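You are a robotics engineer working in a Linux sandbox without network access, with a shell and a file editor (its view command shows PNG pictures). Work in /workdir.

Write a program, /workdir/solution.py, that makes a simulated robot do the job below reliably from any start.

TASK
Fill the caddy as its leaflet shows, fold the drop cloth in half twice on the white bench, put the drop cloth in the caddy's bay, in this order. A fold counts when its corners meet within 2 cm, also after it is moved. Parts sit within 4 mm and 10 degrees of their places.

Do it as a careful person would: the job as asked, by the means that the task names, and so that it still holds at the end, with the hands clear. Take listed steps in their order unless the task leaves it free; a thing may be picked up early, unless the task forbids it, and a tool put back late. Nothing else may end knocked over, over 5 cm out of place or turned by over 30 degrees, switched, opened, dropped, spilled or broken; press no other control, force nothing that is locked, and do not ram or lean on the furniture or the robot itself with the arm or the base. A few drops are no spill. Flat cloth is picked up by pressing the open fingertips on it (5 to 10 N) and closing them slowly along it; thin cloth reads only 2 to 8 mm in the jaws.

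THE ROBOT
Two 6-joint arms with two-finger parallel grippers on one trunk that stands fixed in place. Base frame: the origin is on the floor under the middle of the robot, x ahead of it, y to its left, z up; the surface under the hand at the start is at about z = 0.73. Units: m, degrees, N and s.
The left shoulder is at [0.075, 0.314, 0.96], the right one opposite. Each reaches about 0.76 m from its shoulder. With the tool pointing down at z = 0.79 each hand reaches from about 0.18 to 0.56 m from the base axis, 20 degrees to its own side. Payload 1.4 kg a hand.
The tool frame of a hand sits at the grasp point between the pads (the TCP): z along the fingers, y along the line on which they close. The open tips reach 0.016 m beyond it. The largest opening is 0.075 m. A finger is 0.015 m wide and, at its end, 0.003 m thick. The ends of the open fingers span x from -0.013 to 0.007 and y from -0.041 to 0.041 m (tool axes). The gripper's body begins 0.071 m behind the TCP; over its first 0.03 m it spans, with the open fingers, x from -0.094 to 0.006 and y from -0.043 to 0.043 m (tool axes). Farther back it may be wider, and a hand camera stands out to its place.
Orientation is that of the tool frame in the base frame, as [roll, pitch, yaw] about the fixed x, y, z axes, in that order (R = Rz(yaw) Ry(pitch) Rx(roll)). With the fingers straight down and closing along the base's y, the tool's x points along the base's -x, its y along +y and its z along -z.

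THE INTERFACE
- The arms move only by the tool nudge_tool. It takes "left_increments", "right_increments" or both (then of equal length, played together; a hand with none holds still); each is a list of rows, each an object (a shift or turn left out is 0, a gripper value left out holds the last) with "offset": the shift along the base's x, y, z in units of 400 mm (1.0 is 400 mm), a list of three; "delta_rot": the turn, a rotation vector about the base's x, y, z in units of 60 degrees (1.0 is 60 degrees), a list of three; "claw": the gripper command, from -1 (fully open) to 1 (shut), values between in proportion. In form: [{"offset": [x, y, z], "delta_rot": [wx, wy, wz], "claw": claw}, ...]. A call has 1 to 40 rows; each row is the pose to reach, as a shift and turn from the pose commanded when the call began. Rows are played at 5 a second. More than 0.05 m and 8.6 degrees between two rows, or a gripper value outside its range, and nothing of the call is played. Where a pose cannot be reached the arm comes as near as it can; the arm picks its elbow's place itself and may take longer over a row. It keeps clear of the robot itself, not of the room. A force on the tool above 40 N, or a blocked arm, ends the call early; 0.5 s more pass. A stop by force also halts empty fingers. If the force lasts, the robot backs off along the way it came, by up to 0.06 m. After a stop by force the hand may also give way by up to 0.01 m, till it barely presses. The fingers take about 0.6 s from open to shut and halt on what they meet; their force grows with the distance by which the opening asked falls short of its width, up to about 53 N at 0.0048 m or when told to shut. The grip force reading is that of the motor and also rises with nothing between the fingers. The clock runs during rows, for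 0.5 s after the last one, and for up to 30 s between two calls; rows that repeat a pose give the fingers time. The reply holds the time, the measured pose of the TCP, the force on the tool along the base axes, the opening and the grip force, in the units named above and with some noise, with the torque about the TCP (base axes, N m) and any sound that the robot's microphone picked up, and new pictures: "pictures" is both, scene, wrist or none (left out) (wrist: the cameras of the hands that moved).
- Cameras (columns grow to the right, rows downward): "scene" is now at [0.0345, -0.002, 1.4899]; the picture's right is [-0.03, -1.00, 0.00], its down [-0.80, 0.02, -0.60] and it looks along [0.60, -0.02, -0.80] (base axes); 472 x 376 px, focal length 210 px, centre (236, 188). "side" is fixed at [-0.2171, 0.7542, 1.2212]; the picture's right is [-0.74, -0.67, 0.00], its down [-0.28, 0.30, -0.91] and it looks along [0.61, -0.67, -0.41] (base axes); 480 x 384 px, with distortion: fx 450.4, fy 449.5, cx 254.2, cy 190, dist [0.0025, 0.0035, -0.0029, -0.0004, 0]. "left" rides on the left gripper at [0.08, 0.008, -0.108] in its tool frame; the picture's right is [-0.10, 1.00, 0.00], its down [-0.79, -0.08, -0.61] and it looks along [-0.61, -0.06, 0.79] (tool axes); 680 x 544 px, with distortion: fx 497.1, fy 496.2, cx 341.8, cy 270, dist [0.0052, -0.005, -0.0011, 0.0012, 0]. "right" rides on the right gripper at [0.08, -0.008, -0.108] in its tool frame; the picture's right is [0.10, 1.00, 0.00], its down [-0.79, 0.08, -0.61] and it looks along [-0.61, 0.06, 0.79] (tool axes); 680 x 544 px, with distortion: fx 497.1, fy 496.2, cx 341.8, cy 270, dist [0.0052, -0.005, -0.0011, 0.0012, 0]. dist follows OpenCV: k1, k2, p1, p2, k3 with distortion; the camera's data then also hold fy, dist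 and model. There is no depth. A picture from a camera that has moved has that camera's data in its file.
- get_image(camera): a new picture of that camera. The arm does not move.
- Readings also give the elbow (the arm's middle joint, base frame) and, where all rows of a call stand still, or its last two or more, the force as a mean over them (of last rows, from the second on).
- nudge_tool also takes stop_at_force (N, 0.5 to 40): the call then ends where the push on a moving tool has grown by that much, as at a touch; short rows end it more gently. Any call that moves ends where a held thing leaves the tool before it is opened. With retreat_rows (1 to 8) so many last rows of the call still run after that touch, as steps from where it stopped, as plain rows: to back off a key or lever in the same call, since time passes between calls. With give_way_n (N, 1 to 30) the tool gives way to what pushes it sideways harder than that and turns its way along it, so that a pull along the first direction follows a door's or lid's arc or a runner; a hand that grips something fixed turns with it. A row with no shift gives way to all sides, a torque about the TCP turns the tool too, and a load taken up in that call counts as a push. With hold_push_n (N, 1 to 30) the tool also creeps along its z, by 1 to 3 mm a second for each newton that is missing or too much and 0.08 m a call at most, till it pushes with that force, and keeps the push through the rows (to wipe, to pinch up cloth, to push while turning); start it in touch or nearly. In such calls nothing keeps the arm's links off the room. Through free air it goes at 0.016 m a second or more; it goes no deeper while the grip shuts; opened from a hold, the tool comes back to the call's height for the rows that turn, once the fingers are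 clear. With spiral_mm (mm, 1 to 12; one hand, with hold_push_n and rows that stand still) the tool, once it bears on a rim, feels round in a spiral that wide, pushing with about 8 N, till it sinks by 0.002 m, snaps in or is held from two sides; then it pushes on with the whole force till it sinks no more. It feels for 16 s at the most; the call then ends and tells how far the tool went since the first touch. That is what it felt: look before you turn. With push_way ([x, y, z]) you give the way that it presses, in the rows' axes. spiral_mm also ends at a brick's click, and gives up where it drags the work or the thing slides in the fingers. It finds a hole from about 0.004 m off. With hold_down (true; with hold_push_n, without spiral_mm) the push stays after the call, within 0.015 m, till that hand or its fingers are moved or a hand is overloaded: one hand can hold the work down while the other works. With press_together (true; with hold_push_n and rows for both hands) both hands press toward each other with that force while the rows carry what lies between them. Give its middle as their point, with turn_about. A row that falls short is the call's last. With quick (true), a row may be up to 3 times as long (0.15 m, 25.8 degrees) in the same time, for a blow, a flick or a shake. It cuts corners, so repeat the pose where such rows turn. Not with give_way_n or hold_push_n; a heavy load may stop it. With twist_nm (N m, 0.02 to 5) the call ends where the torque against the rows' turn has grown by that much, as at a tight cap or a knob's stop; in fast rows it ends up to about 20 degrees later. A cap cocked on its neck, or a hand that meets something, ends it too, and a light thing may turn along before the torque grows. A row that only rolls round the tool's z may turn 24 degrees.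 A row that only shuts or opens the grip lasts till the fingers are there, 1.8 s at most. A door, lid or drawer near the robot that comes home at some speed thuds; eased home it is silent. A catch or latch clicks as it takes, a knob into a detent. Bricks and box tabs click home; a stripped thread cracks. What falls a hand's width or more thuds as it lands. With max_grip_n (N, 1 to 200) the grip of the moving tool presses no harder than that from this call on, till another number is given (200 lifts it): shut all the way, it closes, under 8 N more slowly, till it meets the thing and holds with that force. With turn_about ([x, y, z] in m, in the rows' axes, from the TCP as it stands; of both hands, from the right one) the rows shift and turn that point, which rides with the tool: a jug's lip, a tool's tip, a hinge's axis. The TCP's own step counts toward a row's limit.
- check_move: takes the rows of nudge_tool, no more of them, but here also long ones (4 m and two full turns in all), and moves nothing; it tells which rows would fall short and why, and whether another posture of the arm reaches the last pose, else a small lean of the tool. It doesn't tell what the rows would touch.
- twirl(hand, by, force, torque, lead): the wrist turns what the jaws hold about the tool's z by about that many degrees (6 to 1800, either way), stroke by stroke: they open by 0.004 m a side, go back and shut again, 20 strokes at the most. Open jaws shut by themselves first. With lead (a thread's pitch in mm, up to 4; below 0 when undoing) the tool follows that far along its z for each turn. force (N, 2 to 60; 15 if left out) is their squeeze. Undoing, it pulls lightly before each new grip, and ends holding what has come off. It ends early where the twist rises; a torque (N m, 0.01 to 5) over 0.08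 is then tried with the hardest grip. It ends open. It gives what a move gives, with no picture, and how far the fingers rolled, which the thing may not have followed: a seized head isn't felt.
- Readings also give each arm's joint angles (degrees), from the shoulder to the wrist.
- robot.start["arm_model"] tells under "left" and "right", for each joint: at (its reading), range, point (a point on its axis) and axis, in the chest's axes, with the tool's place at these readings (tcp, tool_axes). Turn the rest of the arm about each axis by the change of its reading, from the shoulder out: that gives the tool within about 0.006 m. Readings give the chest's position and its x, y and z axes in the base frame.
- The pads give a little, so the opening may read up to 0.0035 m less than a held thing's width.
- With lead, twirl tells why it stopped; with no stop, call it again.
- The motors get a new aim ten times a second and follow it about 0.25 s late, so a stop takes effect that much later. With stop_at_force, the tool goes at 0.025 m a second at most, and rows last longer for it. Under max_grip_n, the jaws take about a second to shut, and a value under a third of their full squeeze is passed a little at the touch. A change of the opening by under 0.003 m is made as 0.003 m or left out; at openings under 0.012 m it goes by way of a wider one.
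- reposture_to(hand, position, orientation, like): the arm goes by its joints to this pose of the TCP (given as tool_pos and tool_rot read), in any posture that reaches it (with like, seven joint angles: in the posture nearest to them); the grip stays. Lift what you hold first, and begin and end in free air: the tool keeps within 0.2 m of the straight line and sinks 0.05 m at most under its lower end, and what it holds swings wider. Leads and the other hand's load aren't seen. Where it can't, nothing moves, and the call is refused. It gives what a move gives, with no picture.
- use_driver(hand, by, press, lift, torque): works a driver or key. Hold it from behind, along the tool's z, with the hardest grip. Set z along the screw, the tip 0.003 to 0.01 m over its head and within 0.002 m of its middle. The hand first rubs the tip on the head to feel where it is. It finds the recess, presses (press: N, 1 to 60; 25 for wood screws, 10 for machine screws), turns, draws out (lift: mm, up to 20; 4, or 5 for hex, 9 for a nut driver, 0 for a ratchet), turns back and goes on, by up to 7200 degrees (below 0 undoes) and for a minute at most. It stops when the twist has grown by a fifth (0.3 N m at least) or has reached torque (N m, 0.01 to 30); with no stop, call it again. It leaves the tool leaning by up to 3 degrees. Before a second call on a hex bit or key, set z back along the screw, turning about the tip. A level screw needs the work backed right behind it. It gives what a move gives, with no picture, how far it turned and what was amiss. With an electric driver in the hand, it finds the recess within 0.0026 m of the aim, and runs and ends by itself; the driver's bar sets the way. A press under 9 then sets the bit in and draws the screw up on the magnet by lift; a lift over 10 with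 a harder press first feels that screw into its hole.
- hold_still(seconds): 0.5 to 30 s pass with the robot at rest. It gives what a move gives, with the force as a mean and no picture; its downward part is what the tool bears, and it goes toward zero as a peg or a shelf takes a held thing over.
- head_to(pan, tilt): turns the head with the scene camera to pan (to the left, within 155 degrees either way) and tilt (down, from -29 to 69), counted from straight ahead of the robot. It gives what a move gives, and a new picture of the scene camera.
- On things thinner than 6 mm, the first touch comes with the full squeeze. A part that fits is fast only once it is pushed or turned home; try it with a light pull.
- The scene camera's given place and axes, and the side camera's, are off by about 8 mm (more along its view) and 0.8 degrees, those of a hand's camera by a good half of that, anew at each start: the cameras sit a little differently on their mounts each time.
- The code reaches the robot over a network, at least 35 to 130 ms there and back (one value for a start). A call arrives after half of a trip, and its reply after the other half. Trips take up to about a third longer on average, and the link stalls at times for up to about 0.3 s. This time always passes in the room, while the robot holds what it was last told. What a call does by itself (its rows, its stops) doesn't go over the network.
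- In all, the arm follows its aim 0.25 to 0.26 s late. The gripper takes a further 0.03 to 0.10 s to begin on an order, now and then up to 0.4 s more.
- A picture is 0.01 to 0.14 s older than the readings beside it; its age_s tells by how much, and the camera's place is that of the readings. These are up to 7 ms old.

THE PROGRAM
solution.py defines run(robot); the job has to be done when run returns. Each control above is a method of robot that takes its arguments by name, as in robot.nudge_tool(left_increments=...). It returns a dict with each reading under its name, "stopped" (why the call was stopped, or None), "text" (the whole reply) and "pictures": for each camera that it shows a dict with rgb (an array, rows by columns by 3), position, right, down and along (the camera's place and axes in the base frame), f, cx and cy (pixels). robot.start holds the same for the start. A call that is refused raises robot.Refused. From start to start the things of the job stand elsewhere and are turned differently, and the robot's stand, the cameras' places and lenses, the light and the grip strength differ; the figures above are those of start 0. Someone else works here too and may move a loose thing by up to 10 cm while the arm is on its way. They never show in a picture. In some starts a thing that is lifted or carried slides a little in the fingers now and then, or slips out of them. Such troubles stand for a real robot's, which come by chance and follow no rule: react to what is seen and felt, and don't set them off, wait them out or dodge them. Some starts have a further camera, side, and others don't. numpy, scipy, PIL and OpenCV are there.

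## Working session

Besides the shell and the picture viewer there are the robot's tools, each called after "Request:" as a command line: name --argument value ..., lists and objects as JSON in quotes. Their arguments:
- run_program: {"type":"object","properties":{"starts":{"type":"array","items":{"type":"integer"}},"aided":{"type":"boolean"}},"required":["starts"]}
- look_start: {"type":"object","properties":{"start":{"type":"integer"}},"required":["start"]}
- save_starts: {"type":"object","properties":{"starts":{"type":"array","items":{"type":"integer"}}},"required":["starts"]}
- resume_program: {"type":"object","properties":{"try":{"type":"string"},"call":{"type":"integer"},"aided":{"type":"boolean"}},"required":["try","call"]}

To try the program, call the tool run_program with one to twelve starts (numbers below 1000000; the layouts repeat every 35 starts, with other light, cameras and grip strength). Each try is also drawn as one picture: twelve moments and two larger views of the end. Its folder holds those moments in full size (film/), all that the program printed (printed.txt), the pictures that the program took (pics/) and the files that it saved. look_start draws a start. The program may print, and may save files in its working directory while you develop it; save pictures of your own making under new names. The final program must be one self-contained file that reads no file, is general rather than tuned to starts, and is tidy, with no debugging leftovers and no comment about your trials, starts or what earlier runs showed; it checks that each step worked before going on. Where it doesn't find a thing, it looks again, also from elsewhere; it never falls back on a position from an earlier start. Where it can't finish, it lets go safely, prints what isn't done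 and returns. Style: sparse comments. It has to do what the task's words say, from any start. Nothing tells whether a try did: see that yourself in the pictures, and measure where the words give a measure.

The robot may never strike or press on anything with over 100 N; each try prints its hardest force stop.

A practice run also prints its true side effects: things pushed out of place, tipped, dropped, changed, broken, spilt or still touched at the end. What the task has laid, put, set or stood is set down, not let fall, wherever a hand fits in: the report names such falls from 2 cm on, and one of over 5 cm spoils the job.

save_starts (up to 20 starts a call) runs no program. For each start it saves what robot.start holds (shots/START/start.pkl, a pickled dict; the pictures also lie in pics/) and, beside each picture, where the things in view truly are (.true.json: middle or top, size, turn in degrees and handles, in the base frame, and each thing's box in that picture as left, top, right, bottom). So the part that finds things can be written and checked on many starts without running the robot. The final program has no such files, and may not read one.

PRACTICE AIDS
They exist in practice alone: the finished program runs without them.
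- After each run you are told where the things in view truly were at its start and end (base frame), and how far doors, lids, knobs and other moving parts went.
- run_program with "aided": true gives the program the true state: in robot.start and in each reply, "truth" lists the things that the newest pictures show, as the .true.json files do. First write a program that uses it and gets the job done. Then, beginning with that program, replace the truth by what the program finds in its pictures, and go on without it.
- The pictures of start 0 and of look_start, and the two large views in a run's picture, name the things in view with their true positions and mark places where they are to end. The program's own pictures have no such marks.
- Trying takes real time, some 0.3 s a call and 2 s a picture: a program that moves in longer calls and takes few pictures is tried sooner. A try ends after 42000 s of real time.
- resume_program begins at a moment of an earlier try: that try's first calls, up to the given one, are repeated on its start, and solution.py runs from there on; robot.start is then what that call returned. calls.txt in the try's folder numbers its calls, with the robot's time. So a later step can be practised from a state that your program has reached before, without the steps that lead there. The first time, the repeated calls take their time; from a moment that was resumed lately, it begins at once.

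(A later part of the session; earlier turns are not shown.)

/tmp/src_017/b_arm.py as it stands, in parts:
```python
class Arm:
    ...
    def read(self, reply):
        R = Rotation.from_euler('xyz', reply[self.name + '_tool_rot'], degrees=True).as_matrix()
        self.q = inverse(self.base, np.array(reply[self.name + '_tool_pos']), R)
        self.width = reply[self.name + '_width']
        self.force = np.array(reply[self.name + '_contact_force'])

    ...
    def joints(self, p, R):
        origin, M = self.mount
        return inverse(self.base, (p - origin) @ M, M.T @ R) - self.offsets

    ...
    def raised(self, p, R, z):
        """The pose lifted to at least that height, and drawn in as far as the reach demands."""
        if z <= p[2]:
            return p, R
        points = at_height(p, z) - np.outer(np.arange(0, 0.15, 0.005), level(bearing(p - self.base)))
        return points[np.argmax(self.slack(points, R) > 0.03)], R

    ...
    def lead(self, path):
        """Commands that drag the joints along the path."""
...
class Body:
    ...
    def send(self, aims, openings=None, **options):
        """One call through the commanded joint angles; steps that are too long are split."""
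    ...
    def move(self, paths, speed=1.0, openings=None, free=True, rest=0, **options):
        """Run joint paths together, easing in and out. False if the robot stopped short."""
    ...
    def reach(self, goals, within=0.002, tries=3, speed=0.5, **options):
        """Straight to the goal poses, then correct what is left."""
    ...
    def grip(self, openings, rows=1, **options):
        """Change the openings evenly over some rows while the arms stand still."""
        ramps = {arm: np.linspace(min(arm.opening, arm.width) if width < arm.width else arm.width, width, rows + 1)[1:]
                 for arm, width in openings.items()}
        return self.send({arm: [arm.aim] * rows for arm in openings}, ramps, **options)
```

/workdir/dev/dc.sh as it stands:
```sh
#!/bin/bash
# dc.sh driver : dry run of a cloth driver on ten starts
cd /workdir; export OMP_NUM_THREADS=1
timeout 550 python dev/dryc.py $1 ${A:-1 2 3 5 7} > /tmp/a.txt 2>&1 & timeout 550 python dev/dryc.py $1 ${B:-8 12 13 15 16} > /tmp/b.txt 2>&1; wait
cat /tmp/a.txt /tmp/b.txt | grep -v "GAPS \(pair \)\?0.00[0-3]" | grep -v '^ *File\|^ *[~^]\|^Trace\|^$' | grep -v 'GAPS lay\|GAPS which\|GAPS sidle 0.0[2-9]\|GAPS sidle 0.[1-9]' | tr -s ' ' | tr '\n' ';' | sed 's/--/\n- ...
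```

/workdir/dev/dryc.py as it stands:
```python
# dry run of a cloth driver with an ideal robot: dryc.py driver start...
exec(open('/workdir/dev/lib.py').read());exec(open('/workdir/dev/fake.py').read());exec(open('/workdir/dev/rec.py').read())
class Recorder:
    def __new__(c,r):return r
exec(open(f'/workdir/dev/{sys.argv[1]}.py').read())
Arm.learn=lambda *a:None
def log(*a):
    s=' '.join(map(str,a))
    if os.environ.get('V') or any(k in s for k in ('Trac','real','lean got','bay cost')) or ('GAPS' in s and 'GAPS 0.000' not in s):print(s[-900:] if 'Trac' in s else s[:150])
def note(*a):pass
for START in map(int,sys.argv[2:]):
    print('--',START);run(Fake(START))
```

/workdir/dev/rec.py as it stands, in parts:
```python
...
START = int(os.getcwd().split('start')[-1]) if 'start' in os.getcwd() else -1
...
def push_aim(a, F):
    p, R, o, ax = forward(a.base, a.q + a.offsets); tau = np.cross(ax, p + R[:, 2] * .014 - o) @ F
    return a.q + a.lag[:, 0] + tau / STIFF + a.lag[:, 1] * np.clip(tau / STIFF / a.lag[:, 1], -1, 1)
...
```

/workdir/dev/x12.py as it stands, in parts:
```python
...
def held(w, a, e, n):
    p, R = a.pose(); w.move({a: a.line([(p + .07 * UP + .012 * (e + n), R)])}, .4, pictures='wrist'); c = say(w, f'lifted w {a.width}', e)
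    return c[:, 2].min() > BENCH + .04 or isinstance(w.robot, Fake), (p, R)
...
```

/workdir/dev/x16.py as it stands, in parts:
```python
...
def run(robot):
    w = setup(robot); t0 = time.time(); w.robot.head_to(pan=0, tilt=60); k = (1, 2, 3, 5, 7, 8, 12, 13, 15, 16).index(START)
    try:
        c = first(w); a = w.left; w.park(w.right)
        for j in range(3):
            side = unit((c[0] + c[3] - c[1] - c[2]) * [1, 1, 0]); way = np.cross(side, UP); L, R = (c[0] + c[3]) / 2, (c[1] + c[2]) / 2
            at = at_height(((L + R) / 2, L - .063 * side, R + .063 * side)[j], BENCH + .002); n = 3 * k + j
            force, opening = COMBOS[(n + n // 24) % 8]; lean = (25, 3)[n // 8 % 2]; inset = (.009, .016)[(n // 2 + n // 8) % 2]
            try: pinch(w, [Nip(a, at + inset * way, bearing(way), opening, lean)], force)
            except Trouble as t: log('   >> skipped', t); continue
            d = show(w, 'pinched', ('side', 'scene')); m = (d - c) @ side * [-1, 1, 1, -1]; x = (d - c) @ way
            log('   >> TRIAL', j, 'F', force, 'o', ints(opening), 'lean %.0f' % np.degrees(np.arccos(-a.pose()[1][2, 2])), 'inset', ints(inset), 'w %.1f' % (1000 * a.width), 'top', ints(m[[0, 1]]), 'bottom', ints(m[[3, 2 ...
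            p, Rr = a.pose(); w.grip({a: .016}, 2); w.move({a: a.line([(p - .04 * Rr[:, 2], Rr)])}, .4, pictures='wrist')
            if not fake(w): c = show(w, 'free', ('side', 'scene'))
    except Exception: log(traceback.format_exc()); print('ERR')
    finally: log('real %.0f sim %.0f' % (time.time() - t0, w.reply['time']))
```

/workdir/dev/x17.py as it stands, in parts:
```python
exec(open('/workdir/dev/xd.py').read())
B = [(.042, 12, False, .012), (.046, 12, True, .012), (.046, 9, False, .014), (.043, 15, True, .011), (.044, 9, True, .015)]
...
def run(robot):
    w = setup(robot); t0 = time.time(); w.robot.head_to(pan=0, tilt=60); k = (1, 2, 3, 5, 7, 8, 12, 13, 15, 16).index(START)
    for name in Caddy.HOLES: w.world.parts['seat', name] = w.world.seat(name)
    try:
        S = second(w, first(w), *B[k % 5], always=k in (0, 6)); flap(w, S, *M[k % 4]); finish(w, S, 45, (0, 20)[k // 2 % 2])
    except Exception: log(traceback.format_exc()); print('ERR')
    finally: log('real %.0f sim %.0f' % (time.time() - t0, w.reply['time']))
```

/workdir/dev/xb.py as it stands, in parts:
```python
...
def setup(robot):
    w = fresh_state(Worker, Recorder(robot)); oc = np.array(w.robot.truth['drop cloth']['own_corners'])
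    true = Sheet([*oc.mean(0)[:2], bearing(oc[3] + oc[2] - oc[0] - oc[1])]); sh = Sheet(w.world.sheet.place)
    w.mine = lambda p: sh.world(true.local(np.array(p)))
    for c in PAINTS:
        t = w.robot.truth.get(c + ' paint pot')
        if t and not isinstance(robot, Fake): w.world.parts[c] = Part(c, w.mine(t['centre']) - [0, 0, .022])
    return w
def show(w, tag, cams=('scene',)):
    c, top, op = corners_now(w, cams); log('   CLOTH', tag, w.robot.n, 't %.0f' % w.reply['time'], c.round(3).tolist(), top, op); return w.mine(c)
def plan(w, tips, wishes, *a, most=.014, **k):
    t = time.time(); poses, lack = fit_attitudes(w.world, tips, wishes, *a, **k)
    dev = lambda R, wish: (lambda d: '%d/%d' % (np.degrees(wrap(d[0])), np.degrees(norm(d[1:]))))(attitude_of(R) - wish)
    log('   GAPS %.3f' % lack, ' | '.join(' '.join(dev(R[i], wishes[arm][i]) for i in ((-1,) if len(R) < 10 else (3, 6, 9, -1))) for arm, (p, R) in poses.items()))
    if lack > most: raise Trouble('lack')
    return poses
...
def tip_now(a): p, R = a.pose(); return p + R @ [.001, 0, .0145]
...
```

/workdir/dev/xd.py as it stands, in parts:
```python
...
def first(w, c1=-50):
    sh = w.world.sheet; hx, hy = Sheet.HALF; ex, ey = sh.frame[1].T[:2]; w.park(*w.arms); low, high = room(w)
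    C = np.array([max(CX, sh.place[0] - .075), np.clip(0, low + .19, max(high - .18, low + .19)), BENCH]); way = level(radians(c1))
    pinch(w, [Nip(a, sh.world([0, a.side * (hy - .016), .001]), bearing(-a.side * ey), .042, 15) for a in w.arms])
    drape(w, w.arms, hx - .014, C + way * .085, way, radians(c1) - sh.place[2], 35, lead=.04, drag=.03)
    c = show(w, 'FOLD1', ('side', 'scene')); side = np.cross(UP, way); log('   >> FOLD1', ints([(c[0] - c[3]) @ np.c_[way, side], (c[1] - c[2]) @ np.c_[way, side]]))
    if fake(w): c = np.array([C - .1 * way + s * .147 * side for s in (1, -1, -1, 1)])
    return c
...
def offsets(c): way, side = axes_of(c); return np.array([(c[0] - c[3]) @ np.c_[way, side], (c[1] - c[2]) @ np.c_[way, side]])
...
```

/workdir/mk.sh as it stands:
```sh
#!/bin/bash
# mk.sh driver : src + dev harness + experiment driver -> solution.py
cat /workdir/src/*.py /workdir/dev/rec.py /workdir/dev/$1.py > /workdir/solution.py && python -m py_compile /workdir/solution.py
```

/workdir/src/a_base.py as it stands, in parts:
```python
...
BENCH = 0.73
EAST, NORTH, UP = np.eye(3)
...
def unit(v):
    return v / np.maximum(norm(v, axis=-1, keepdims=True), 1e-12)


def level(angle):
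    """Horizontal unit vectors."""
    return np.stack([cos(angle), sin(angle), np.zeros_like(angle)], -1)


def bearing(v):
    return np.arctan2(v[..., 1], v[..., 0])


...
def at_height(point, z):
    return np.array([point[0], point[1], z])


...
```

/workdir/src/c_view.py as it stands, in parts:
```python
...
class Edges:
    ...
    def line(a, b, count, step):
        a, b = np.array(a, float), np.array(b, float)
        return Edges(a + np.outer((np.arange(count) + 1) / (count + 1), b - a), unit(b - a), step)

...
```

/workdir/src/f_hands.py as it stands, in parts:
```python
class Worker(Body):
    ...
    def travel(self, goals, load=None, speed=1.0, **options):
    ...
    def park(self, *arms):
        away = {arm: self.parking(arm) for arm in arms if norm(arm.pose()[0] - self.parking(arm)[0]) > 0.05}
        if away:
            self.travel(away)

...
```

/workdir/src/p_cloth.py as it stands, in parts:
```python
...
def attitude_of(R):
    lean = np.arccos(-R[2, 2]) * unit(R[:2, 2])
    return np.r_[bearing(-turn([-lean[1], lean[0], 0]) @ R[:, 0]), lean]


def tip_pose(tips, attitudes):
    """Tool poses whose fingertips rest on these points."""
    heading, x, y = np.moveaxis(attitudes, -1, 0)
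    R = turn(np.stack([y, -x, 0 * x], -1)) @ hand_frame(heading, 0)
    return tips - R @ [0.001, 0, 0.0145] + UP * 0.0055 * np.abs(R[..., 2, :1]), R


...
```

View /tmp/s.png

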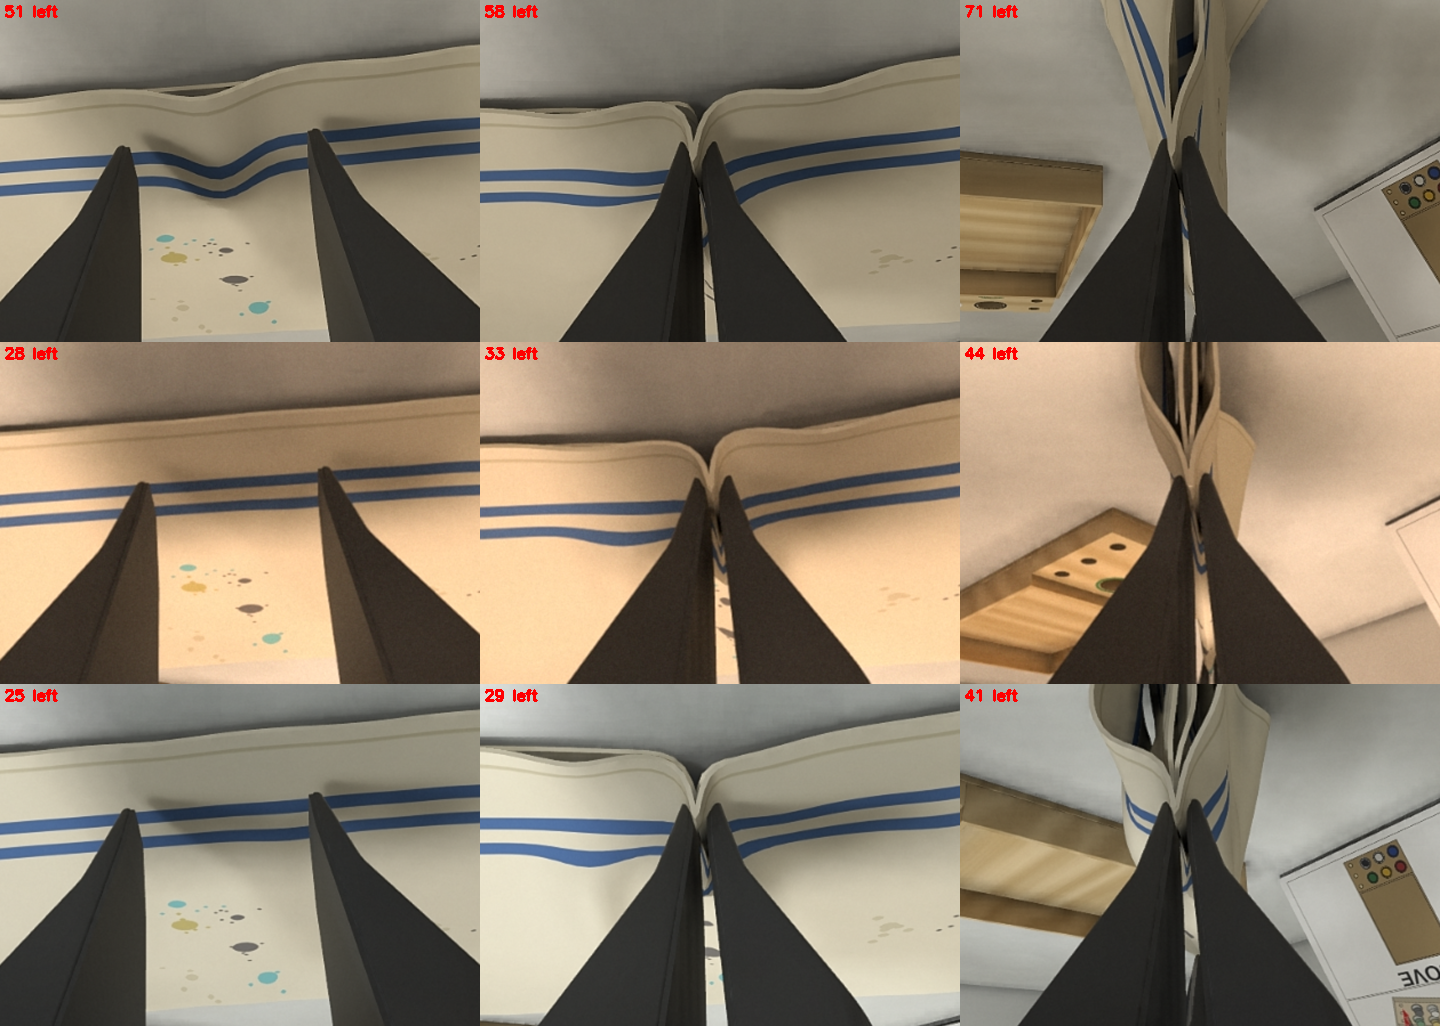

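```bash
cd /workdir
cat > dev/x18.py <<'E'
exec(open('/workdir/dev/xd.py').read())
def trial(w, point, way, opening, force, rise):
    a = w.left; n = Nip(a, point, bearing(way), opening, 25)
    pose = tip_pose(n.point, attitude_of(plan(w, {a: np.array([n.point + .03 * UP, n.point])}, {a: [n.wish] * 2}, [3, .5, .5], .04, {a: 0})[a][1][1])); at = lambda dz: a.raised(*pose, pose[0][2] + dz)
    if norm(a.pose()[0] - pose[0]) > .05: w.travel({a: at(.04)}, openings={a: opening})
    w.reach({a: at(.016)}, tries=1, openings={a: opening}); w.reach({a: at(.007)}, .0012, speed=.25)
    w.move({a: a.line([(pose[0] - .004 * UP, pose[1])])}, .15, free=False); end = opening - .033 if rise else 0; off = None
    for attempt in range(3):
        w.send({a: list(np.linspace(a.aim, push_aim(a, -force * UP), 4)[1:])}, {a: min(a.width, opening)}, max_grip_n=200, pictures='none' if attempt else 'wrist'); note(w, 'pressed', a)
        if off is None: off = ints((tip_now(a) - n.point) @ np.c_[level(n.heading), level(n.heading + pi / 2), UP])
        k = max(2, round(6 * (a.width - end) / .042)); ok = w.send({a: [a.aim] * k}, {a: np.linspace(min(a.width, opening), end, k + 1)[1:]}, pictures='wrist'); note(w, 'closed', a)
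        if ok or a.width < end + .004: break
    jam = a.width
    if rise: w.send({a: list(np.linspace(a.aim, a.lead([a.joints(a.pose()[0] + rise * UP, a.pose()[1])])[0], 3))}); w.grip({a: 0}, 3)
    else: w.send({a: list(np.linspace(a.aim, a.q + a.lag[:, 0], 3))}, {a: 0}); w.grip({a: 0}, 2)
    note(w, 'eased', a); return f'off {off} jam {1000 * jam:.1f} w {1000 * a.width:.1f} z {ints(tip_now(a)[2] - BENCH)} stops {attempt}'
def run(robot):
    w = setup(robot); t0 = time.time(); w.robot.head_to(pan=0, tilt=60); k = (1, 2, 3, 5, 7, 8, 10, 12, 13, 15, 16, 19).index(START)
    try:
        c = first(w); a = w.left; w.park(w.right)
        for j in range(3):
            side = unit((c[3] - c[2]) * [1, 1, 0]) if j == 0 else side; way = np.cross(side, UP)
            at = at_height(((c[2] + c[3]) / 2, c[3] - .063 * side, c[2] + .063 * side)[j], BENCH + .002)
            opening = (.049, .053, .057)[(k + j) % 3]; rise = (0, .003)[(k // 3 + j) % 2]; inset = (.013, .018)[k // 6]
            try: text = trial(w, at + inset * way, way, opening, 12, rise)
            except Trouble as t: log('   >> skipped', t); continue
            d = show(w, 'pinched'); d = c if fake(w) else d; m = (d - c) @ side * [-1, 1, 1, -1]
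            p, R = a.pose(); w.move({a: a.line([(p + .03 * UP, R)])}, .4, pictures='wrist'); note(w, 'lifted', a)
            log('   >> TRIAL', j, 'o', ints(opening), 'rise', ints(rise), 'inset', ints(inset), text, 'up w %.1f' % (1000 * a.width), 'top', ints(m[[0, 1]]), 'bottom', ints(m[[3, 2]]), 'lateral', ints(offsets(c)[:, 1]))
            if j == 2: break
            w.move({a: a.line([(p + .002 * UP, R)])}, .4); w.grip({a: .016}, 2); w.move({a: a.line([(p - .04 * R[:, 2], R)])}, .4)
            if not fake(w): c = show(w, 'free')
    except Exception: log(traceback.format_exc()); print('ERR')
    finally: log('real %.0f sim %.0f' % (time.time() - t0, w.reply['time']))
E
A="1 2 3 5 7 10" B="8 12 13 15 16 19" dev/dc.sh x18; ./mk.sh x18
```

```text
-- 1;real 2 sim 93;
-- 2;real 1 sim 92;
-- 3;real 3 sim 93;
-- 5;real 1 sim 91;
-- 7;real 2 sim 101;
-- 10; 0.009 0/2;real 2 sim 94;
-- 8;real 2 sim 93;
-- 12;real 2 sim 92;
-- 13;real 3 sim 93;
-- 15;real 2 sim 92;
-- 16;real 2 sim 91;
-- 19;real 2 sim 92;
```

Request:
run_program --starts '[1,2,3,5,7,8,10,12,13,15,16,19]' --aided true

```text
start 1: the program ran to its end; ended at 111 s after 66 calls; force stops 0; side effects: drop cloth is still touched; picture: runs/026_start1/film.png
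truly, at the start (base frame, m): paint caddy middle [0.388, -0.405, 0.748], turned -81.0 degrees; red paint pot middle [0.282, 0.275, 0.764], turned -7.0 degrees; yellow paint pot middle [0.55, 0.272, 0.745], turned 87.0 degrees; green paint pot middle [0.23, 0.196, 0.764], turned 110.0 degrees; blue paint pot middle [0.359, 0.35, 0.752], turned -53.0 degrees; black paint pot middle [0.302, 0.342, 0.752], turned 129.0 degrees; stencil brush middle [0.475, 0.298, 0.791], turned -90.0 degrees; stencil brush middle [0.475, 0.246, 0.791], turned -90.0 degrees; stencil brush middle [0.475, 0.194, 0.791], turned -90.0 degrees; drop cloth middle [0.395, -0.02, 0.731], its own corners [[0.195, 0.127, 0.731], [0.197, -0.168, 0.731], [0.593, -0.166, 0.731], [0.593, 0.125, 0.731]], 99% lying open; white bench top [0.495, -0.27, 0.73], turned -90.0 degrees; caddy's bay top [0.442, -0.397, 0.736], turned -81.0 degrees; brown project board middle [0.37, 0.245, 0.745], turned -90.0 degrees; paint caddy leaflet middle [0.714, -0.039, 0.863], turned -90.0 degrees
truly, at the end (base frame, m): paint caddy middle [0.388, -0.405, 0.748], turned -81.0 degrees; red paint pot middle [0.282, 0.275, 0.764], turned -7.0 degrees; yellow paint pot middle [0.55, 0.272, 0.745], turned 87.0 degrees; green paint pot middle [0.23, 0.196, 0.764], turned 110.0 degrees; blue paint pot middle [0.359, 0.35, 0.752], turned -53.0 degrees; black paint pot middle [0.302, 0.342, 0.752], turned 129.0 degrees; stencil brush middle [0.475, 0.298, 0.791], turned -90.0 degrees; stencil brush middle [0.475, 0.246, 0.791], turned -90.0 degrees; stencil brush middle [0.475, 0.194, 0.791], turned -90.0 degrees; drop cloth middle [0.398, 0.006, 0.738], its own corners [[0.437, 0.17, 0.732], [0.255, 0.01, 0.75], [0.256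, 0.015, 0.752], [0.442, 0.166, 0.731]], 47% lying open; white bench top [0.495, -0.27, 0.73], turned -90.0 degrees; caddy's bay top [0.442, -0.397, 0.736], turned -81.0 degrees; brown project board middle [0.37, 0.245, 0.745], turned -90.0 degrees; paint caddy leaflet middle [0.714, -0.039, 0.863], turned -90.0 degrees; tile collage leaflet middle [0.564, 0.03, 0.508], turned -90.0 degrees

start 2: the program ran to its end; ended at 118 s after 70 calls; force stops 0; side effects: drop cloth is still touched; picture: runs/026_start2/film.png
truly, at the start (base frame, m): paint caddy middle [0.532, -0.352, 0.748], turned -73.0 degrees; red paint pot middle [0.638, 0.333, 0.745], turned 95.0 degrees; yellow paint pot middle [0.51, 0.31, 0.764], turned 71.0 degrees; green paint pot middle [0.354, 0.388, 0.745], turned 7.0 degrees; blue paint pot middle [0.295, 0.261, 0.752], turned -104.0 degrees; white paint pot middle [0.542, 0.205, 0.752], turned -159.0 degrees; black paint pot middle [0.552, 0.422, 0.752], turned 22.0 degrees; stencil brush middle [0.557, 0.351, 0.791], turned -84.0 degrees; stencil brush middle [0.563, 0.3, 0.791], turned -84.0 degrees; stencil brush middle [0.568, 0.248, 0.791], turned -84.0 degrees; drop cloth middle [0.445, 0.03, 0.731], its own corners [[0.245, 0.177, 0.731], [0.247, -0.118, 0.731], [0.643, -0.116, 0.731], [0.643, 0.175, 0.731]], 99% lying open; white bench top [0.545, -0.22, 0.73], turned -90.0 degrees; caddy's bay top [0.585, -0.336, 0.736], turned -73.0 degrees; brown project board middle [0.459, 0.288, 0.745], turned -84.0 degrees
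truly, at the end (base frame, m): paint caddy middle [0.532, -0.352, 0.748], turned -73.0 degrees; red paint pot middle [0.638, 0.333, 0.745], turned 95.0 degrees; yellow paint pot middle [0.51, 0.31, 0.764], turned 71.0 degrees; green paint pot middle [0.354, 0.388, 0.745], turned 7.0 degrees; blue paint pot middle [0.295, 0.261, 0.752], turned -104.0 degrees; white paint pot middle [0.542, 0.205, 0.752], turned -159.0 degrees; black paint pot middle [0.552, 0.422, 0.752], turned 22.0 degrees; stencil brush middle [0.557, 0.351, 0.791], turned -84.0 degrees; stencil brush middle [0.563, 0.3, 0.791], turned -84.0 degrees; stencil brush middle [0.568, 0.248, 0.791], turned -84.0 degrees; drop cloth middle [0.401, 0.011, 0.737], its own corners [[0.414, 0.167, 0.734], [0.268, 0.022, 0.732], [0.238, -0.005, 0.733], [0.444, 0.166, 0.732]], 48% lying open; white bench top [0.545, -0.22, 0.73], turned -90.0 degrees; caddy's bay top [0.585, -0.336, 0.736], turned -73.0 degrees; brown project board middle [0.459, 0.288, 0.745], turned -84.0 degrees

start 3: the program ran to its end; ended at 113 s after 66 calls; force stops 0; side effects: drop cloth is still touched; picture: runs/026_start3/film.png
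truly, at the start (base frame, m): paint caddy middle [0.483, -0.323, 0.748], turned 82.0 degrees; red paint pot middle [0.518, 0.361, 0.752], turned 51.0 degrees; yellow paint pot middle [0.646, 0.196, 0.752], turned -145.0 degrees; green paint pot middle [0.62, 0.272, 0.752], turned 55.0 degrees; blue paint pot middle [0.488, 0.179, 0.764], turned -91.0 degrees; white paint pot middle [0.393, 0.356, 0.745], turned 176.0 degrees; black paint pot middle [0.305, 0.362, 0.752], turned -56.0 degrees; stencil brush middle [0.543, 0.273, 0.791], turned -94.0 degrees; stencil brush middle [0.539, 0.221, 0.791], turned -94.0 degrees; stencil brush middle [0.535, 0.169, 0.791], turned -94.0 degrees; drop cloth middle [0.495, -0.02, 0.731], its own corners [[0.295, 0.127, 0.731], [0.297, -0.168, 0.731], [0.693, -0.166, 0.731], [0.693, 0.125, 0.731]], 99% lying open; white bench top [0.595, -0.27, 0.73], turned -90.0 degrees; caddy's bay top [0.428, -0.316, 0.736], turned 82.0 degrees; brown project board middle [0.434, 0.229, 0.745], turned -94.0 degrees
truly, at the end (base frame, m): paint caddy middle [0.483, -0.323, 0.748], turned 82.0 degrees; red paint pot middle [0.518, 0.361, 0.752], turned 51.0 degrees; yellow paint pot middle [0.646, 0.196, 0.752], turned -145.0 degrees; green paint pot middle [0.62, 0.272, 0.752], turned 55.0 degrees; blue paint pot middle [0.488, 0.179, 0.764], turned -91.0 degrees; white paint pot middle [0.393, 0.356, 0.745], turned 176.0 degrees; black paint pot middle [0.305, 0.362, 0.752], turned -56.0 degrees; stencil brush middle [0.543, 0.273, 0.791], turned -94.0 degrees; stencil brush middle [0.539, 0.221, 0.791], turned -94.0 degrees; stencil brush middle [0.535, 0.169, 0.791], turned -94.0 degrees; drop cloth middle [0.412, 0.014, 0.739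], its own corners [[0.442, 0.169, 0.755], [0.28, 0.046, 0.755], [0.284, 0.022, 0.731], [0.451, 0.152, 0.741]], 45% lying open; white bench top [0.595, -0.27, 0.73], turned -90.0 degrees; caddy's bay top [0.428, -0.316, 0.736], turned 82.0 degrees; brown project board middle [0.434, 0.229, 0.745], turned -94.0 degrees

start 5: the program ran to its end; ended at 103 s after 68 calls; force stops 0; side effects: drop cloth is still touched; picture: runs/026_start5/film.png
truly, at the start (base frame, m): paint caddy middle [0.509, -0.343, 0.748], turned 167.0 degrees; red paint pot middle [0.387, 0.524, 0.752], turned 116.0 degrees; yellow paint pot middle [0.31, 0.499, 0.752], turned -164.0 degrees; green paint pot middle [0.612, 0.471, 0.745], turned -72.0 degrees; blue paint pot middle [0.448, 0.435, 0.764], turned 38.0 degrees; white paint pot middle [0.331, 0.28, 0.753], turned -127.0 degrees; black paint pot middle [0.325, 0.405, 0.764], turned 84.0 degrees; stencil brush middle [0.535, 0.432, 0.791], turned -87.0 degrees; stencil brush middle [0.538, 0.38, 0.791], turned -87.0 degrees; stencil brush middle [0.541, 0.328, 0.791], turned -87.0 degrees; drop cloth middle [0.445, 0.13, 0.731], its own corners [[0.245, 0.277, 0.731], [0.247, -0.018, 0.731], [0.643, -0.016, 0.731], [0.643, 0.275, 0.731]], 99% lying open; white bench top [0.545, -0.12, 0.73], turned -90.0 degrees; brown project board middle [0.433, 0.375, 0.745], turned -87.0 degrees
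truly, at the end (base frame, m): paint caddy middle [0.509, -0.343, 0.748], turned 167.0 degrees; red paint pot middle [0.387, 0.524, 0.752], turned 116.0 degrees; yellow paint pot middle [0.31, 0.499, 0.752], turned -164.0 degrees; green paint pot middle [0.612, 0.471, 0.745], turned -72.0 degrees; blue paint pot middle [0.379, 0.4, 0.764], turned 37.0 degrees; white paint pot middle [0.413, 0.277, 0.752], turned -64.0 degrees; black paint pot middle [0.325, 0.405, 0.764], turned 84.0 degrees; stencil brush middle [0.535, 0.432, 0.791], turned -87.0 degrees; stencil brush middle [0.538, 0.38, 0.791], turned -87.0 degrees; stencil brush middle [0.541, 0.328, 0.791], turned -87.0 degrees; drop cloth middle [0.384, 0.07, 0.738], its own corners [[0.394, 0.235, 0.731], [0.25, 0.071, 0.733], [0.248, 0.076, 0.731], [0.429, 0.228, 0.731]], 47% lying open; white bench top [0.545, -0.12, 0.73], turned -90.0 degrees; caddy's bay top [0.497, -0.396, 0.736], turned 167.0 degrees; brown project board middle [0.433, 0.375, 0.745], turned -87.0 degrees

start 7: the program ran to its end; ended at 119 s after 64 calls; force stops 0; side effects: drop cloth is still touched; picture: runs/026_start7/film.png
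truly, at the start (base frame, m): paint caddy middle [0.419, -0.316, 0.748], turned -94.0 degrees; red paint pot middle [0.333, 0.286, 0.764], turned 71.0 degrees; yellow paint pot middle [0.566, 0.276, 0.752], turned 147.0 degrees; green paint pot middle [0.38, 0.372, 0.752], turned 52.0 degrees; blue paint pot middle [0.483, 0.399, 0.752], turned -45.0 degrees; white paint pot middle [0.235, 0.415, 0.752], turned -143.0 degrees; black paint pot middle [0.268, 0.224, 0.764], turned -127.0 degrees; stencil brush middle [0.469, 0.334, 0.791], turned -85.0 degrees; stencil brush middle [0.474, 0.283, 0.791], turned -85.0 degrees; stencil brush middle [0.479, 0.231, 0.791], turned -85.0 degrees; drop cloth middle [0.431, 0.046, 0.732], its own corners [[0.24, 0.199, 0.75], [0.226, -0.092, 0.731], [0.623, -0.109, 0.731], [0.635, 0.181, 0.731]], 100% lying open; white bench top [0.545, -0.22, 0.73], turned -90.0 degrees; caddy's bay top [0.474, -0.319, 0.736], turned -94.0 degrees; brown project board middle [0.369, 0.273, 0.745], turned -85.0 degrees
truly, at the end (base frame, m): paint caddy middle [0.419, -0.316, 0.748], turned -94.0 degrees; red paint pot middle [0.333, 0.286, 0.764], turned 71.0 degrees; yellow paint pot middle [0.566, 0.276, 0.752], turned 147.0 degrees; green paint pot middle [0.38, 0.372, 0.752], turned 52.0 degrees; blue paint pot middle [0.483, 0.399, 0.752], turned -45.0 degrees; white paint pot middle [0.235, 0.415, 0.752], turned -143.0 degrees; black paint pot middle [0.268, 0.224, 0.764], turned -127.0 degrees; stencil brush middle [0.469, 0.334, 0.791], turned -85.0 degrees; stencil brush middle [0.474, 0.283, 0.791], turned -85.0 degrees; stencil brush middle [0.479, 0.231, 0.791], turned -85.0 degrees; drop cloth middle [0.399, 0.009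, 0.736], its own corners [[0.418, 0.165, 0.732], [0.256, 0.015, 0.731], [0.236, -0.007, 0.733], [0.448, 0.165, 0.732]], 48% lying open; white bench top [0.545, -0.22, 0.73], turned -90.0 degrees; caddy's bay top [0.474, -0.319, 0.736], turned -94.0 degrees; brown project board middle [0.369, 0.273, 0.745], turned -85.0 degrees

start 8: the program ran to its end; ended at 110 s after 67 calls; force stops 0; side effects: drop cloth is still touched; picture: runs/026_start8/film.png
truly, at the start (base frame, m): paint caddy middle [0.437, -0.273, 0.748], turned -94.0 degrees; red paint pot middle [0.31, 0.425, 0.752], turned -180.0 degrees; yellow paint pot middle [0.407, 0.43, 0.752], turned 80.0 degrees; green paint pot middle [0.593, 0.278, 0.745], turned -83.0 degrees; blue paint pot middle [0.293, 0.256, 0.764], turned 173.0 degrees; white paint pot middle [0.55, 0.4, 0.752], turned -136.0 degrees; black paint pot middle [0.21, 0.289, 0.752], turned -1.0 degrees; stencil brush middle [0.515, 0.341, 0.791], turned -84.0 degrees; stencil brush middle [0.521, 0.29, 0.791], turned -84.0 degrees; stencil brush middle [0.526, 0.238, 0.791], turned -84.0 degrees; drop cloth middle [0.445, 0.049, 0.731], its own corners [[0.236, 0.182, 0.731], [0.257, -0.112, 0.731], [0.653, -0.083, 0.731], [0.632, 0.206, 0.731]], 100% lying open; caddy's bay top [0.492, -0.277, 0.736], turned -94.0 degrees; brown project board middle [0.416, 0.279, 0.745], turned -84.0 degrees
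truly, at the end (base frame, m): paint caddy middle [0.437, -0.273, 0.748], turned -94.0 degrees; red paint pot middle [0.31, 0.425, 0.752], turned -180.0 degrees; yellow paint pot middle [0.407, 0.43, 0.752], turned 80.0 degrees; green paint pot middle [0.593, 0.278, 0.745], turned -83.0 degrees; blue paint pot middle [0.293, 0.256, 0.764], turned 173.0 degrees; white paint pot middle [0.55, 0.4, 0.752], turned -136.0 degrees; black paint pot middle [0.21, 0.289, 0.752], turned -1.0 degrees; stencil brush middle [0.515, 0.341, 0.791], turned -84.0 degrees; stencil brush middle [0.521, 0.29, 0.791], turned -84.0 degrees; stencil brush middle [0.526, 0.238, 0.791], turned -84.0 degrees; drop cloth middle [0.413, 0.052, 0.74], its own corners [[0.431, 0.204, 0.731], [0.285, 0.066, 0.753], [0.292, 0.078, 0.731], [0.459, 0.201, 0.731]], 44% lying open; white bench top [0.545, -0.22, 0.73], turned -90.0 degrees; caddy's bay top [0.492, -0.277, 0.736], turned -94.0 degrees; brown project board middle [0.416, 0.279, 0.745], turned -84.0 degrees

start 10: the program ran to its end; ended at 109 s after 66 calls; force stops 0; side effects: drop cloth is still touched; picture: runs/026_start10/film.png
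truly, at the start (base frame, m): paint caddy middle [0.422, -0.251, 0.748], turned -87.0 degrees; red paint pot middle [0.428, 0.433, 0.752], turned -69.0 degrees; yellow paint pot middle [0.332, 0.404, 0.752], turned 116.0 degrees; green paint pot middle [0.455, 0.204, 0.764], turned -52.0 degrees; blue paint pot middle [0.587, 0.3, 0.752], turned 168.0 degrees; white paint pot middle [0.597, 0.213, 0.745], turned 92.0 degrees; black paint pot middle [0.214, 0.221, 0.745], turned -87.0 degrees; stencil brush middle [0.509, 0.325, 0.791], turned -90.0 degrees; stencil brush middle [0.509, 0.273, 0.791], turned -90.0 degrees; stencil brush middle [0.51, 0.221, 0.791], turned -90.0 degrees; drop cloth middle [0.456, 0.039, 0.731], its own corners [[0.262, 0.194, 0.732], [0.252, -0.101, 0.731], [0.648, -0.114, 0.731], [0.661, 0.171, 0.734]], 100% lying open; caddy's bay top [0.477, -0.248, 0.736], turned -87.0 degrees; brown project board middle [0.404, 0.273, 0.745], turned -90.0 degrees
truly, at the end (base frame, m): paint caddy middle [0.422, -0.251, 0.748], turned -87.0 degrees; red paint pot middle [0.428, 0.433, 0.752], turned -69.0 degrees; yellow paint pot middle [0.332, 0.404, 0.752], turned 116.0 degrees; green paint pot middle [0.455, 0.204, 0.764], turned -52.0 degrees; blue paint pot middle [0.587, 0.3, 0.752], turned 168.0 degrees; white paint pot middle [0.597, 0.213, 0.745], turned 92.0 degrees; black paint pot middle [0.214, 0.221, 0.745], turned -87.0 degrees; stencil brush middle [0.509, 0.325, 0.791], turned -90.0 degrees; stencil brush middle [0.509, 0.273, 0.791], turned -90.0 degrees; stencil brush middle [0.51, 0.221, 0.791], turned -90.0 degrees; drop cloth middle [0.383, 0.07, 0.737], its own corners [[0.382, 0.206, 0.762], [0.261, 0.076, 0.735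], [0.238, 0.059, 0.734], [0.394, 0.213, 0.759]], 45% lying open; white bench top [0.545, -0.22, 0.73], turned -90.0 degrees; caddy's bay top [0.477, -0.248, 0.736], turned -87.0 degrees; brown project board middle [0.404, 0.273, 0.745], turned -90.0 degrees

start 12: the program ran to its end; ended at 113 s after 67 calls; force stops 0; side effects: drop cloth is still touched; picture: runs/026_start12/film.png
truly, at the start (base frame, m): paint caddy middle [0.463, -0.342, 0.748], turned -95.0 degrees; red paint pot middle [0.3, 0.4, 0.752], turned 131.0 degrees; yellow paint pot middle [0.246, 0.281, 0.764], turned 99.0 degrees; green paint pot middle [0.268, 0.222, 0.764], turned -112.0 degrees; blue paint pot middle [0.575, 0.367, 0.752], turned 54.0 degrees; white paint pot middle [0.485, 0.413, 0.752], turned -81.0 degrees; black paint pot middle [0.553, 0.236, 0.752], turned -104.0 degrees; stencil brush middle [0.487, 0.341, 0.791], turned -87.0 degrees; stencil brush middle [0.49, 0.289, 0.791], turned -87.0 degrees; stencil brush middle [0.493, 0.237, 0.791], turned -87.0 degrees; drop cloth middle [0.445, 0.03, 0.731], its own corners [[0.245, 0.177, 0.731], [0.247, -0.118, 0.731], [0.643, -0.116, 0.731], [0.643, 0.175, 0.731]], 99% lying open; white bench top [0.545, -0.22, 0.73], turned -90.0 degrees; caddy's bay top [0.518, -0.347, 0.736], turned -95.0 degrees; brown project board middle [0.385, 0.283, 0.745], turned -87.0 degrees
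truly, at the end (base frame, m): paint caddy middle [0.463, -0.342, 0.748], turned -95.0 degrees; red paint pot middle [0.3, 0.4, 0.752], turned 131.0 degrees; yellow paint pot middle [0.246, 0.281, 0.764], turned 99.0 degrees; green paint pot middle [0.268, 0.222, 0.764], turned -112.0 degrees; blue paint pot middle [0.575, 0.367, 0.752], turned 54.0 degrees; white paint pot middle [0.485, 0.413, 0.752], turned -81.0 degrees; black paint pot middle [0.553, 0.236, 0.752], turned -104.0 degrees; stencil brush middle [0.487, 0.341, 0.791], turned -87.0 degrees; stencil brush middle [0.49, 0.289, 0.791], turned -87.0 degrees; stencil brush middle [0.493, 0.237, 0.791], turned -87.0 degrees; drop cloth middle [0.397, 0.012, 0.739], its own corners [[0.426, 0.173, 0.734], [0.263, 0.022, 0.743], [0.271, 0.026, 0.731], [0.434, 0.166, 0.731]], 44% lying open; white bench top [0.545, -0.22, 0.73], turned -90.0 degrees; caddy's bay top [0.518, -0.347, 0.736], turned -95.0 degrees; brown project board middle [0.385, 0.283, 0.745], turned -87.0 degrees

start 13: the program ran to its end; ended at 106 s after 65 calls; force stops 0; side effects: drop cloth is still touched; picture: runs/026_start13/film.png
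truly, at the start (base frame, m): paint caddy middle [0.467, -0.285, 0.748], turned -172.0 degrees; red paint pot middle [0.314, 0.478, 0.752], turned 119.0 degrees; yellow paint pot middle [0.387, 0.371, 0.764], turned -169.0 degrees; green paint pot middle [0.574, 0.453, 0.752], turned -55.0 degrees; blue paint pot middle [0.566, 0.374, 0.752], turned -176.0 degrees; white paint pot middle [0.475, 0.53, 0.752], turned -91.0 degrees; black paint pot middle [0.427, 0.317, 0.764], turned -116.0 degrees; stencil brush middle [0.486, 0.424, 0.791], turned -94.0 degrees; stencil brush middle [0.483, 0.372, 0.791], turned -94.0 degrees; stencil brush middle [0.479, 0.32, 0.791], turned -94.0 degrees; drop cloth middle [0.445, 0.13, 0.731], its own corners [[0.245, 0.277, 0.731], [0.247, -0.018, 0.731], [0.643, -0.016, 0.731], [0.643, 0.275, 0.731]], 99% lying open; white bench top [0.545, -0.12, 0.73], turned -90.0 degrees; caddy's bay top [0.474, -0.34, 0.736], turned -172.0 degrees; brown project board middle [0.378, 0.38, 0.745], turned -94.0 degrees
truly, at the end (base frame, m): paint caddy middle [0.467, -0.285, 0.748], turned -172.0 degrees; red paint pot middle [0.314, 0.478, 0.752], turned 119.0 degrees; yellow paint pot middle [0.387, 0.371, 0.764], turned -169.0 degrees; green paint pot middle [0.574, 0.453, 0.752], turned -55.0 degrees; blue paint pot middle [0.566, 0.374, 0.752], turned -176.0 degrees; white paint pot middle [0.475, 0.53, 0.752], turned -91.0 degrees; black paint pot middle [0.427, 0.317, 0.764], turned -116.0 degrees; stencil brush middle [0.486, 0.424, 0.791], turned -94.0 degrees; stencil brush middle [0.483, 0.372, 0.791], turned -94.0 degrees; stencil brush middle [0.479, 0.32, 0.791], turned -94.0 degrees; drop cloth middle [0.404, 0.122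, 0.737], its own corners [[0.423, 0.274, 0.731], [0.274, 0.132, 0.75], [0.262, 0.134, 0.74], [0.464, 0.278, 0.731]], 46% lying open; white bench top [0.545, -0.12, 0.73], turned -90.0 degrees; caddy's bay top [0.474, -0.34, 0.736], turned -172.0 degrees; brown project board middle [0.378, 0.38, 0.745], turned -94.0 degrees

start 15: the program ran to its end; ended at 115 s after 65 calls; force stops 0; side effects: drop cloth is still touched; picture: runs/026_start15/film.png
truly, at the start (base frame, m): paint caddy middle [0.398, -0.405, 0.748], turned 14.0 degrees; red paint pot middle [0.582, 0.341, 0.745], turned 93.0 degrees; yellow paint pot middle [0.458, 0.252, 0.764], turned 102.0 degrees; green paint pot middle [0.354, 0.42, 0.752], turned -46.0 degrees; blue paint pot middle [0.591, 0.286, 0.752], turned 74.0 degrees; white paint pot middle [0.467, 0.431, 0.752], turned -70.0 degrees; black paint pot middle [0.412, 0.223, 0.764], turned -72.0 degrees; stencil brush middle [0.497, 0.347, 0.791], turned -85.0 degrees; stencil brush middle [0.502, 0.295, 0.791], turned -85.0 degrees; stencil brush middle [0.506, 0.243, 0.791], turned -85.0 degrees; drop cloth middle [0.445, 0.03, 0.731], its own corners [[0.245, 0.177, 0.731], [0.247, -0.118, 0.731], [0.643, -0.116, 0.731], [0.643, 0.175, 0.731]], 99% lying open; white bench top [0.545, -0.22, 0.73], turned -90.0 degrees; caddy's bay top [0.385, -0.351, 0.736], turned 14.0 degrees; brown project board middle [0.397, 0.286, 0.745], turned -85.0 degrees
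truly, at the end (base frame, m): paint caddy middle [0.398, -0.405, 0.748], turned 14.0 degrees; red paint pot middle [0.582, 0.341, 0.745], turned 93.0 degrees; yellow paint pot middle [0.458, 0.252, 0.764], turned 102.0 degrees; green paint pot middle [0.354, 0.42, 0.752], turned -46.0 degrees; blue paint pot middle [0.591, 0.286, 0.752], turned 74.0 degrees; white paint pot middle [0.467, 0.431, 0.752], turned -70.0 degrees; black paint pot middle [0.412, 0.223, 0.764], turned -72.0 degrees; stencil brush middle [0.497, 0.347, 0.791], turned -85.0 degrees; stencil brush middle [0.502, 0.295, 0.791], turned -85.0 degrees; stencil brush middle [0.506, 0.243, 0.791], turned -85.0 degrees; drop cloth middle [0.397, 0.007, 0.739], its own corners [[0.438, 0.165, 0.734], [0.264, 0.025, 0.743], [0.269, 0.031, 0.731], [0.445, 0.155, 0.731]], 45% lying open; white bench top [0.545, -0.22, 0.73], turned -90.0 degrees; caddy's bay top [0.385, -0.351, 0.736], turned 14.0 degrees; brown project board middle [0.397, 0.286, 0.745], turned -85.0 degrees

start 16: the program ran to its end; ended at 119 s after 65 calls; force stops 0; side effects: drop cloth is still touched; picture: runs/026_start16/film.png
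truly, at the start (base frame, m): paint caddy middle [0.483, -0.393, 0.748], turned 79.0 degrees; red paint pot middle [0.581, 0.352, 0.752], turned 19.0 degrees; yellow paint pot middle [0.272, 0.334, 0.752], turned 32.0 degrees; green paint pot middle [0.412, 0.368, 0.752], turned 144.0 degrees; blue paint pot middle [0.596, 0.193, 0.752], turned -18.0 degrees; white paint pot middle [0.401, 0.254, 0.764], turned 37.0 degrees; black paint pot middle [0.237, 0.202, 0.764], turned -17.0 degrees; stencil brush middle [0.474, 0.279, 0.791], turned -95.0 degrees; stencil brush middle [0.47, 0.227, 0.791], turned -95.0 degrees; stencil brush middle [0.466, 0.176, 0.791], turned -95.0 degrees; drop cloth middle [0.445, -0.02, 0.731], its own corners [[0.245, 0.127, 0.731], [0.247, -0.168, 0.731], [0.643, -0.166, 0.731], [0.643, 0.125, 0.731]], 99% lying open; white bench top [0.545, -0.27, 0.73], turned -90.0 degrees; caddy's bay top [0.429, -0.383, 0.736], turned 79.0 degrees; brown project board middle [0.365, 0.236, 0.745], turned -95.0 degrees
truly, at the end (base frame, m): paint caddy middle [0.483, -0.393, 0.748], turned 79.0 degrees; red paint pot middle [0.581, 0.352, 0.752], turned 19.0 degrees; yellow paint pot middle [0.272, 0.334, 0.752], turned 32.0 degrees; green paint pot middle [0.412, 0.368, 0.752], turned 144.0 degrees; blue paint pot middle [0.596, 0.193, 0.752], turned -18.0 degrees; white paint pot middle [0.401, 0.254, 0.764], turned 37.0 degrees; black paint pot middle [0.237, 0.202, 0.764], turned -17.0 degrees; stencil brush middle [0.474, 0.279, 0.791], turned -95.0 degrees; stencil brush middle [0.47, 0.227, 0.791], turned -95.0 degrees; stencil brush middle [0.466, 0.176, 0.791], turned -95.0 degrees; drop cloth middle [0.386, -0.012, 0.739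], its own corners [[0.426, 0.147, 0.733], [0.25, 0.001, 0.752], [0.243, -0.005, 0.749], [0.433, 0.139, 0.731]], 45% lying open; white bench top [0.545, -0.27, 0.73], turned -90.0 degrees; caddy's bay top [0.429, -0.383, 0.736], turned 79.0 degrees; brown project board middle [0.365, 0.236, 0.745], turned -95.0 degrees

start 19: the program ran to its end; ended at 110 s after 65 calls; force stops 0; side effects: drop cloth is still touched; picture: runs/026_start19/film.png
truly, at the start (base frame, m): paint caddy middle [0.52, -0.419, 0.748], turned 162.0 degrees; red paint pot middle [0.223, 0.27, 0.752], turned 121.0 degrees; yellow paint pot middle [0.344, 0.401, 0.752], turned 54.0 degrees; green paint pot middle [0.578, 0.287, 0.752], turned -173.0 degrees; blue paint pot middle [0.567, 0.359, 0.752], turned 11.0 degrees; white paint pot middle [0.211, 0.216, 0.752], turned 163.0 degrees; black paint pot middle [0.228, 0.353, 0.745], turned -90.0 degrees; stencil brush middle [0.5, 0.352, 0.791], turned -90.0 degrees; stencil brush middle [0.5, 0.3, 0.791], turned -90.0 degrees; stencil brush middle [0.5, 0.248, 0.791], turned -90.0 degrees; drop cloth middle [0.46, 0.03, 0.731], its own corners [[0.257, 0.173, 0.731], [0.265, -0.122, 0.731], [0.661, -0.112, 0.731], [0.655, 0.178, 0.731]], 100% lying open; white bench top [0.545, -0.22, 0.73], turned -90.0 degrees; caddy's bay top [0.503, -0.471, 0.736], turned 162.0 degrees; brown project board middle [0.395, 0.3, 0.745], turned -90.0 degrees
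truly, at the end (base frame, m): paint caddy middle [0.52, -0.419, 0.748], turned 162.0 degrees; red paint pot middle [0.223, 0.27, 0.752], turned 121.0 degrees; yellow paint pot middle [0.344, 0.401, 0.752], turned 54.0 degrees; green paint pot middle [0.578, 0.287, 0.752], turned -173.0 degrees; blue paint pot middle [0.567, 0.359, 0.752], turned 11.0 degrees; white paint pot middle [0.211, 0.216, 0.752], turned 163.0 degrees; black paint pot middle [0.228, 0.353, 0.745], turned -90.0 degrees; stencil brush middle [0.5, 0.352, 0.791], turned -90.0 degrees; stencil brush middle [0.5, 0.3, 0.791], turned -90.0 degrees; stencil brush middle [0.5, 0.248, 0.791], turned -90.0 degrees; drop cloth middle [0.403, 0.016, 0.739], its own corners [[0.428, 0.171, 0.732], [0.26, 0.032, 0.758], [0.282, 0.038, 0.731], [0.46, 0.163, 0.731]], 45% lying open; white bench top [0.545, -0.22, 0.73], turned -90.0 degrees; caddy's bay top [0.503, -0.471, 0.736], turned 162.0 degrees; brown project board middle [0.395, 0.3, 0.745], turned -90.0 degrees; tile collage leaflet middle [0.614, 0.08, 0.508], turned -90.0 degrees
```

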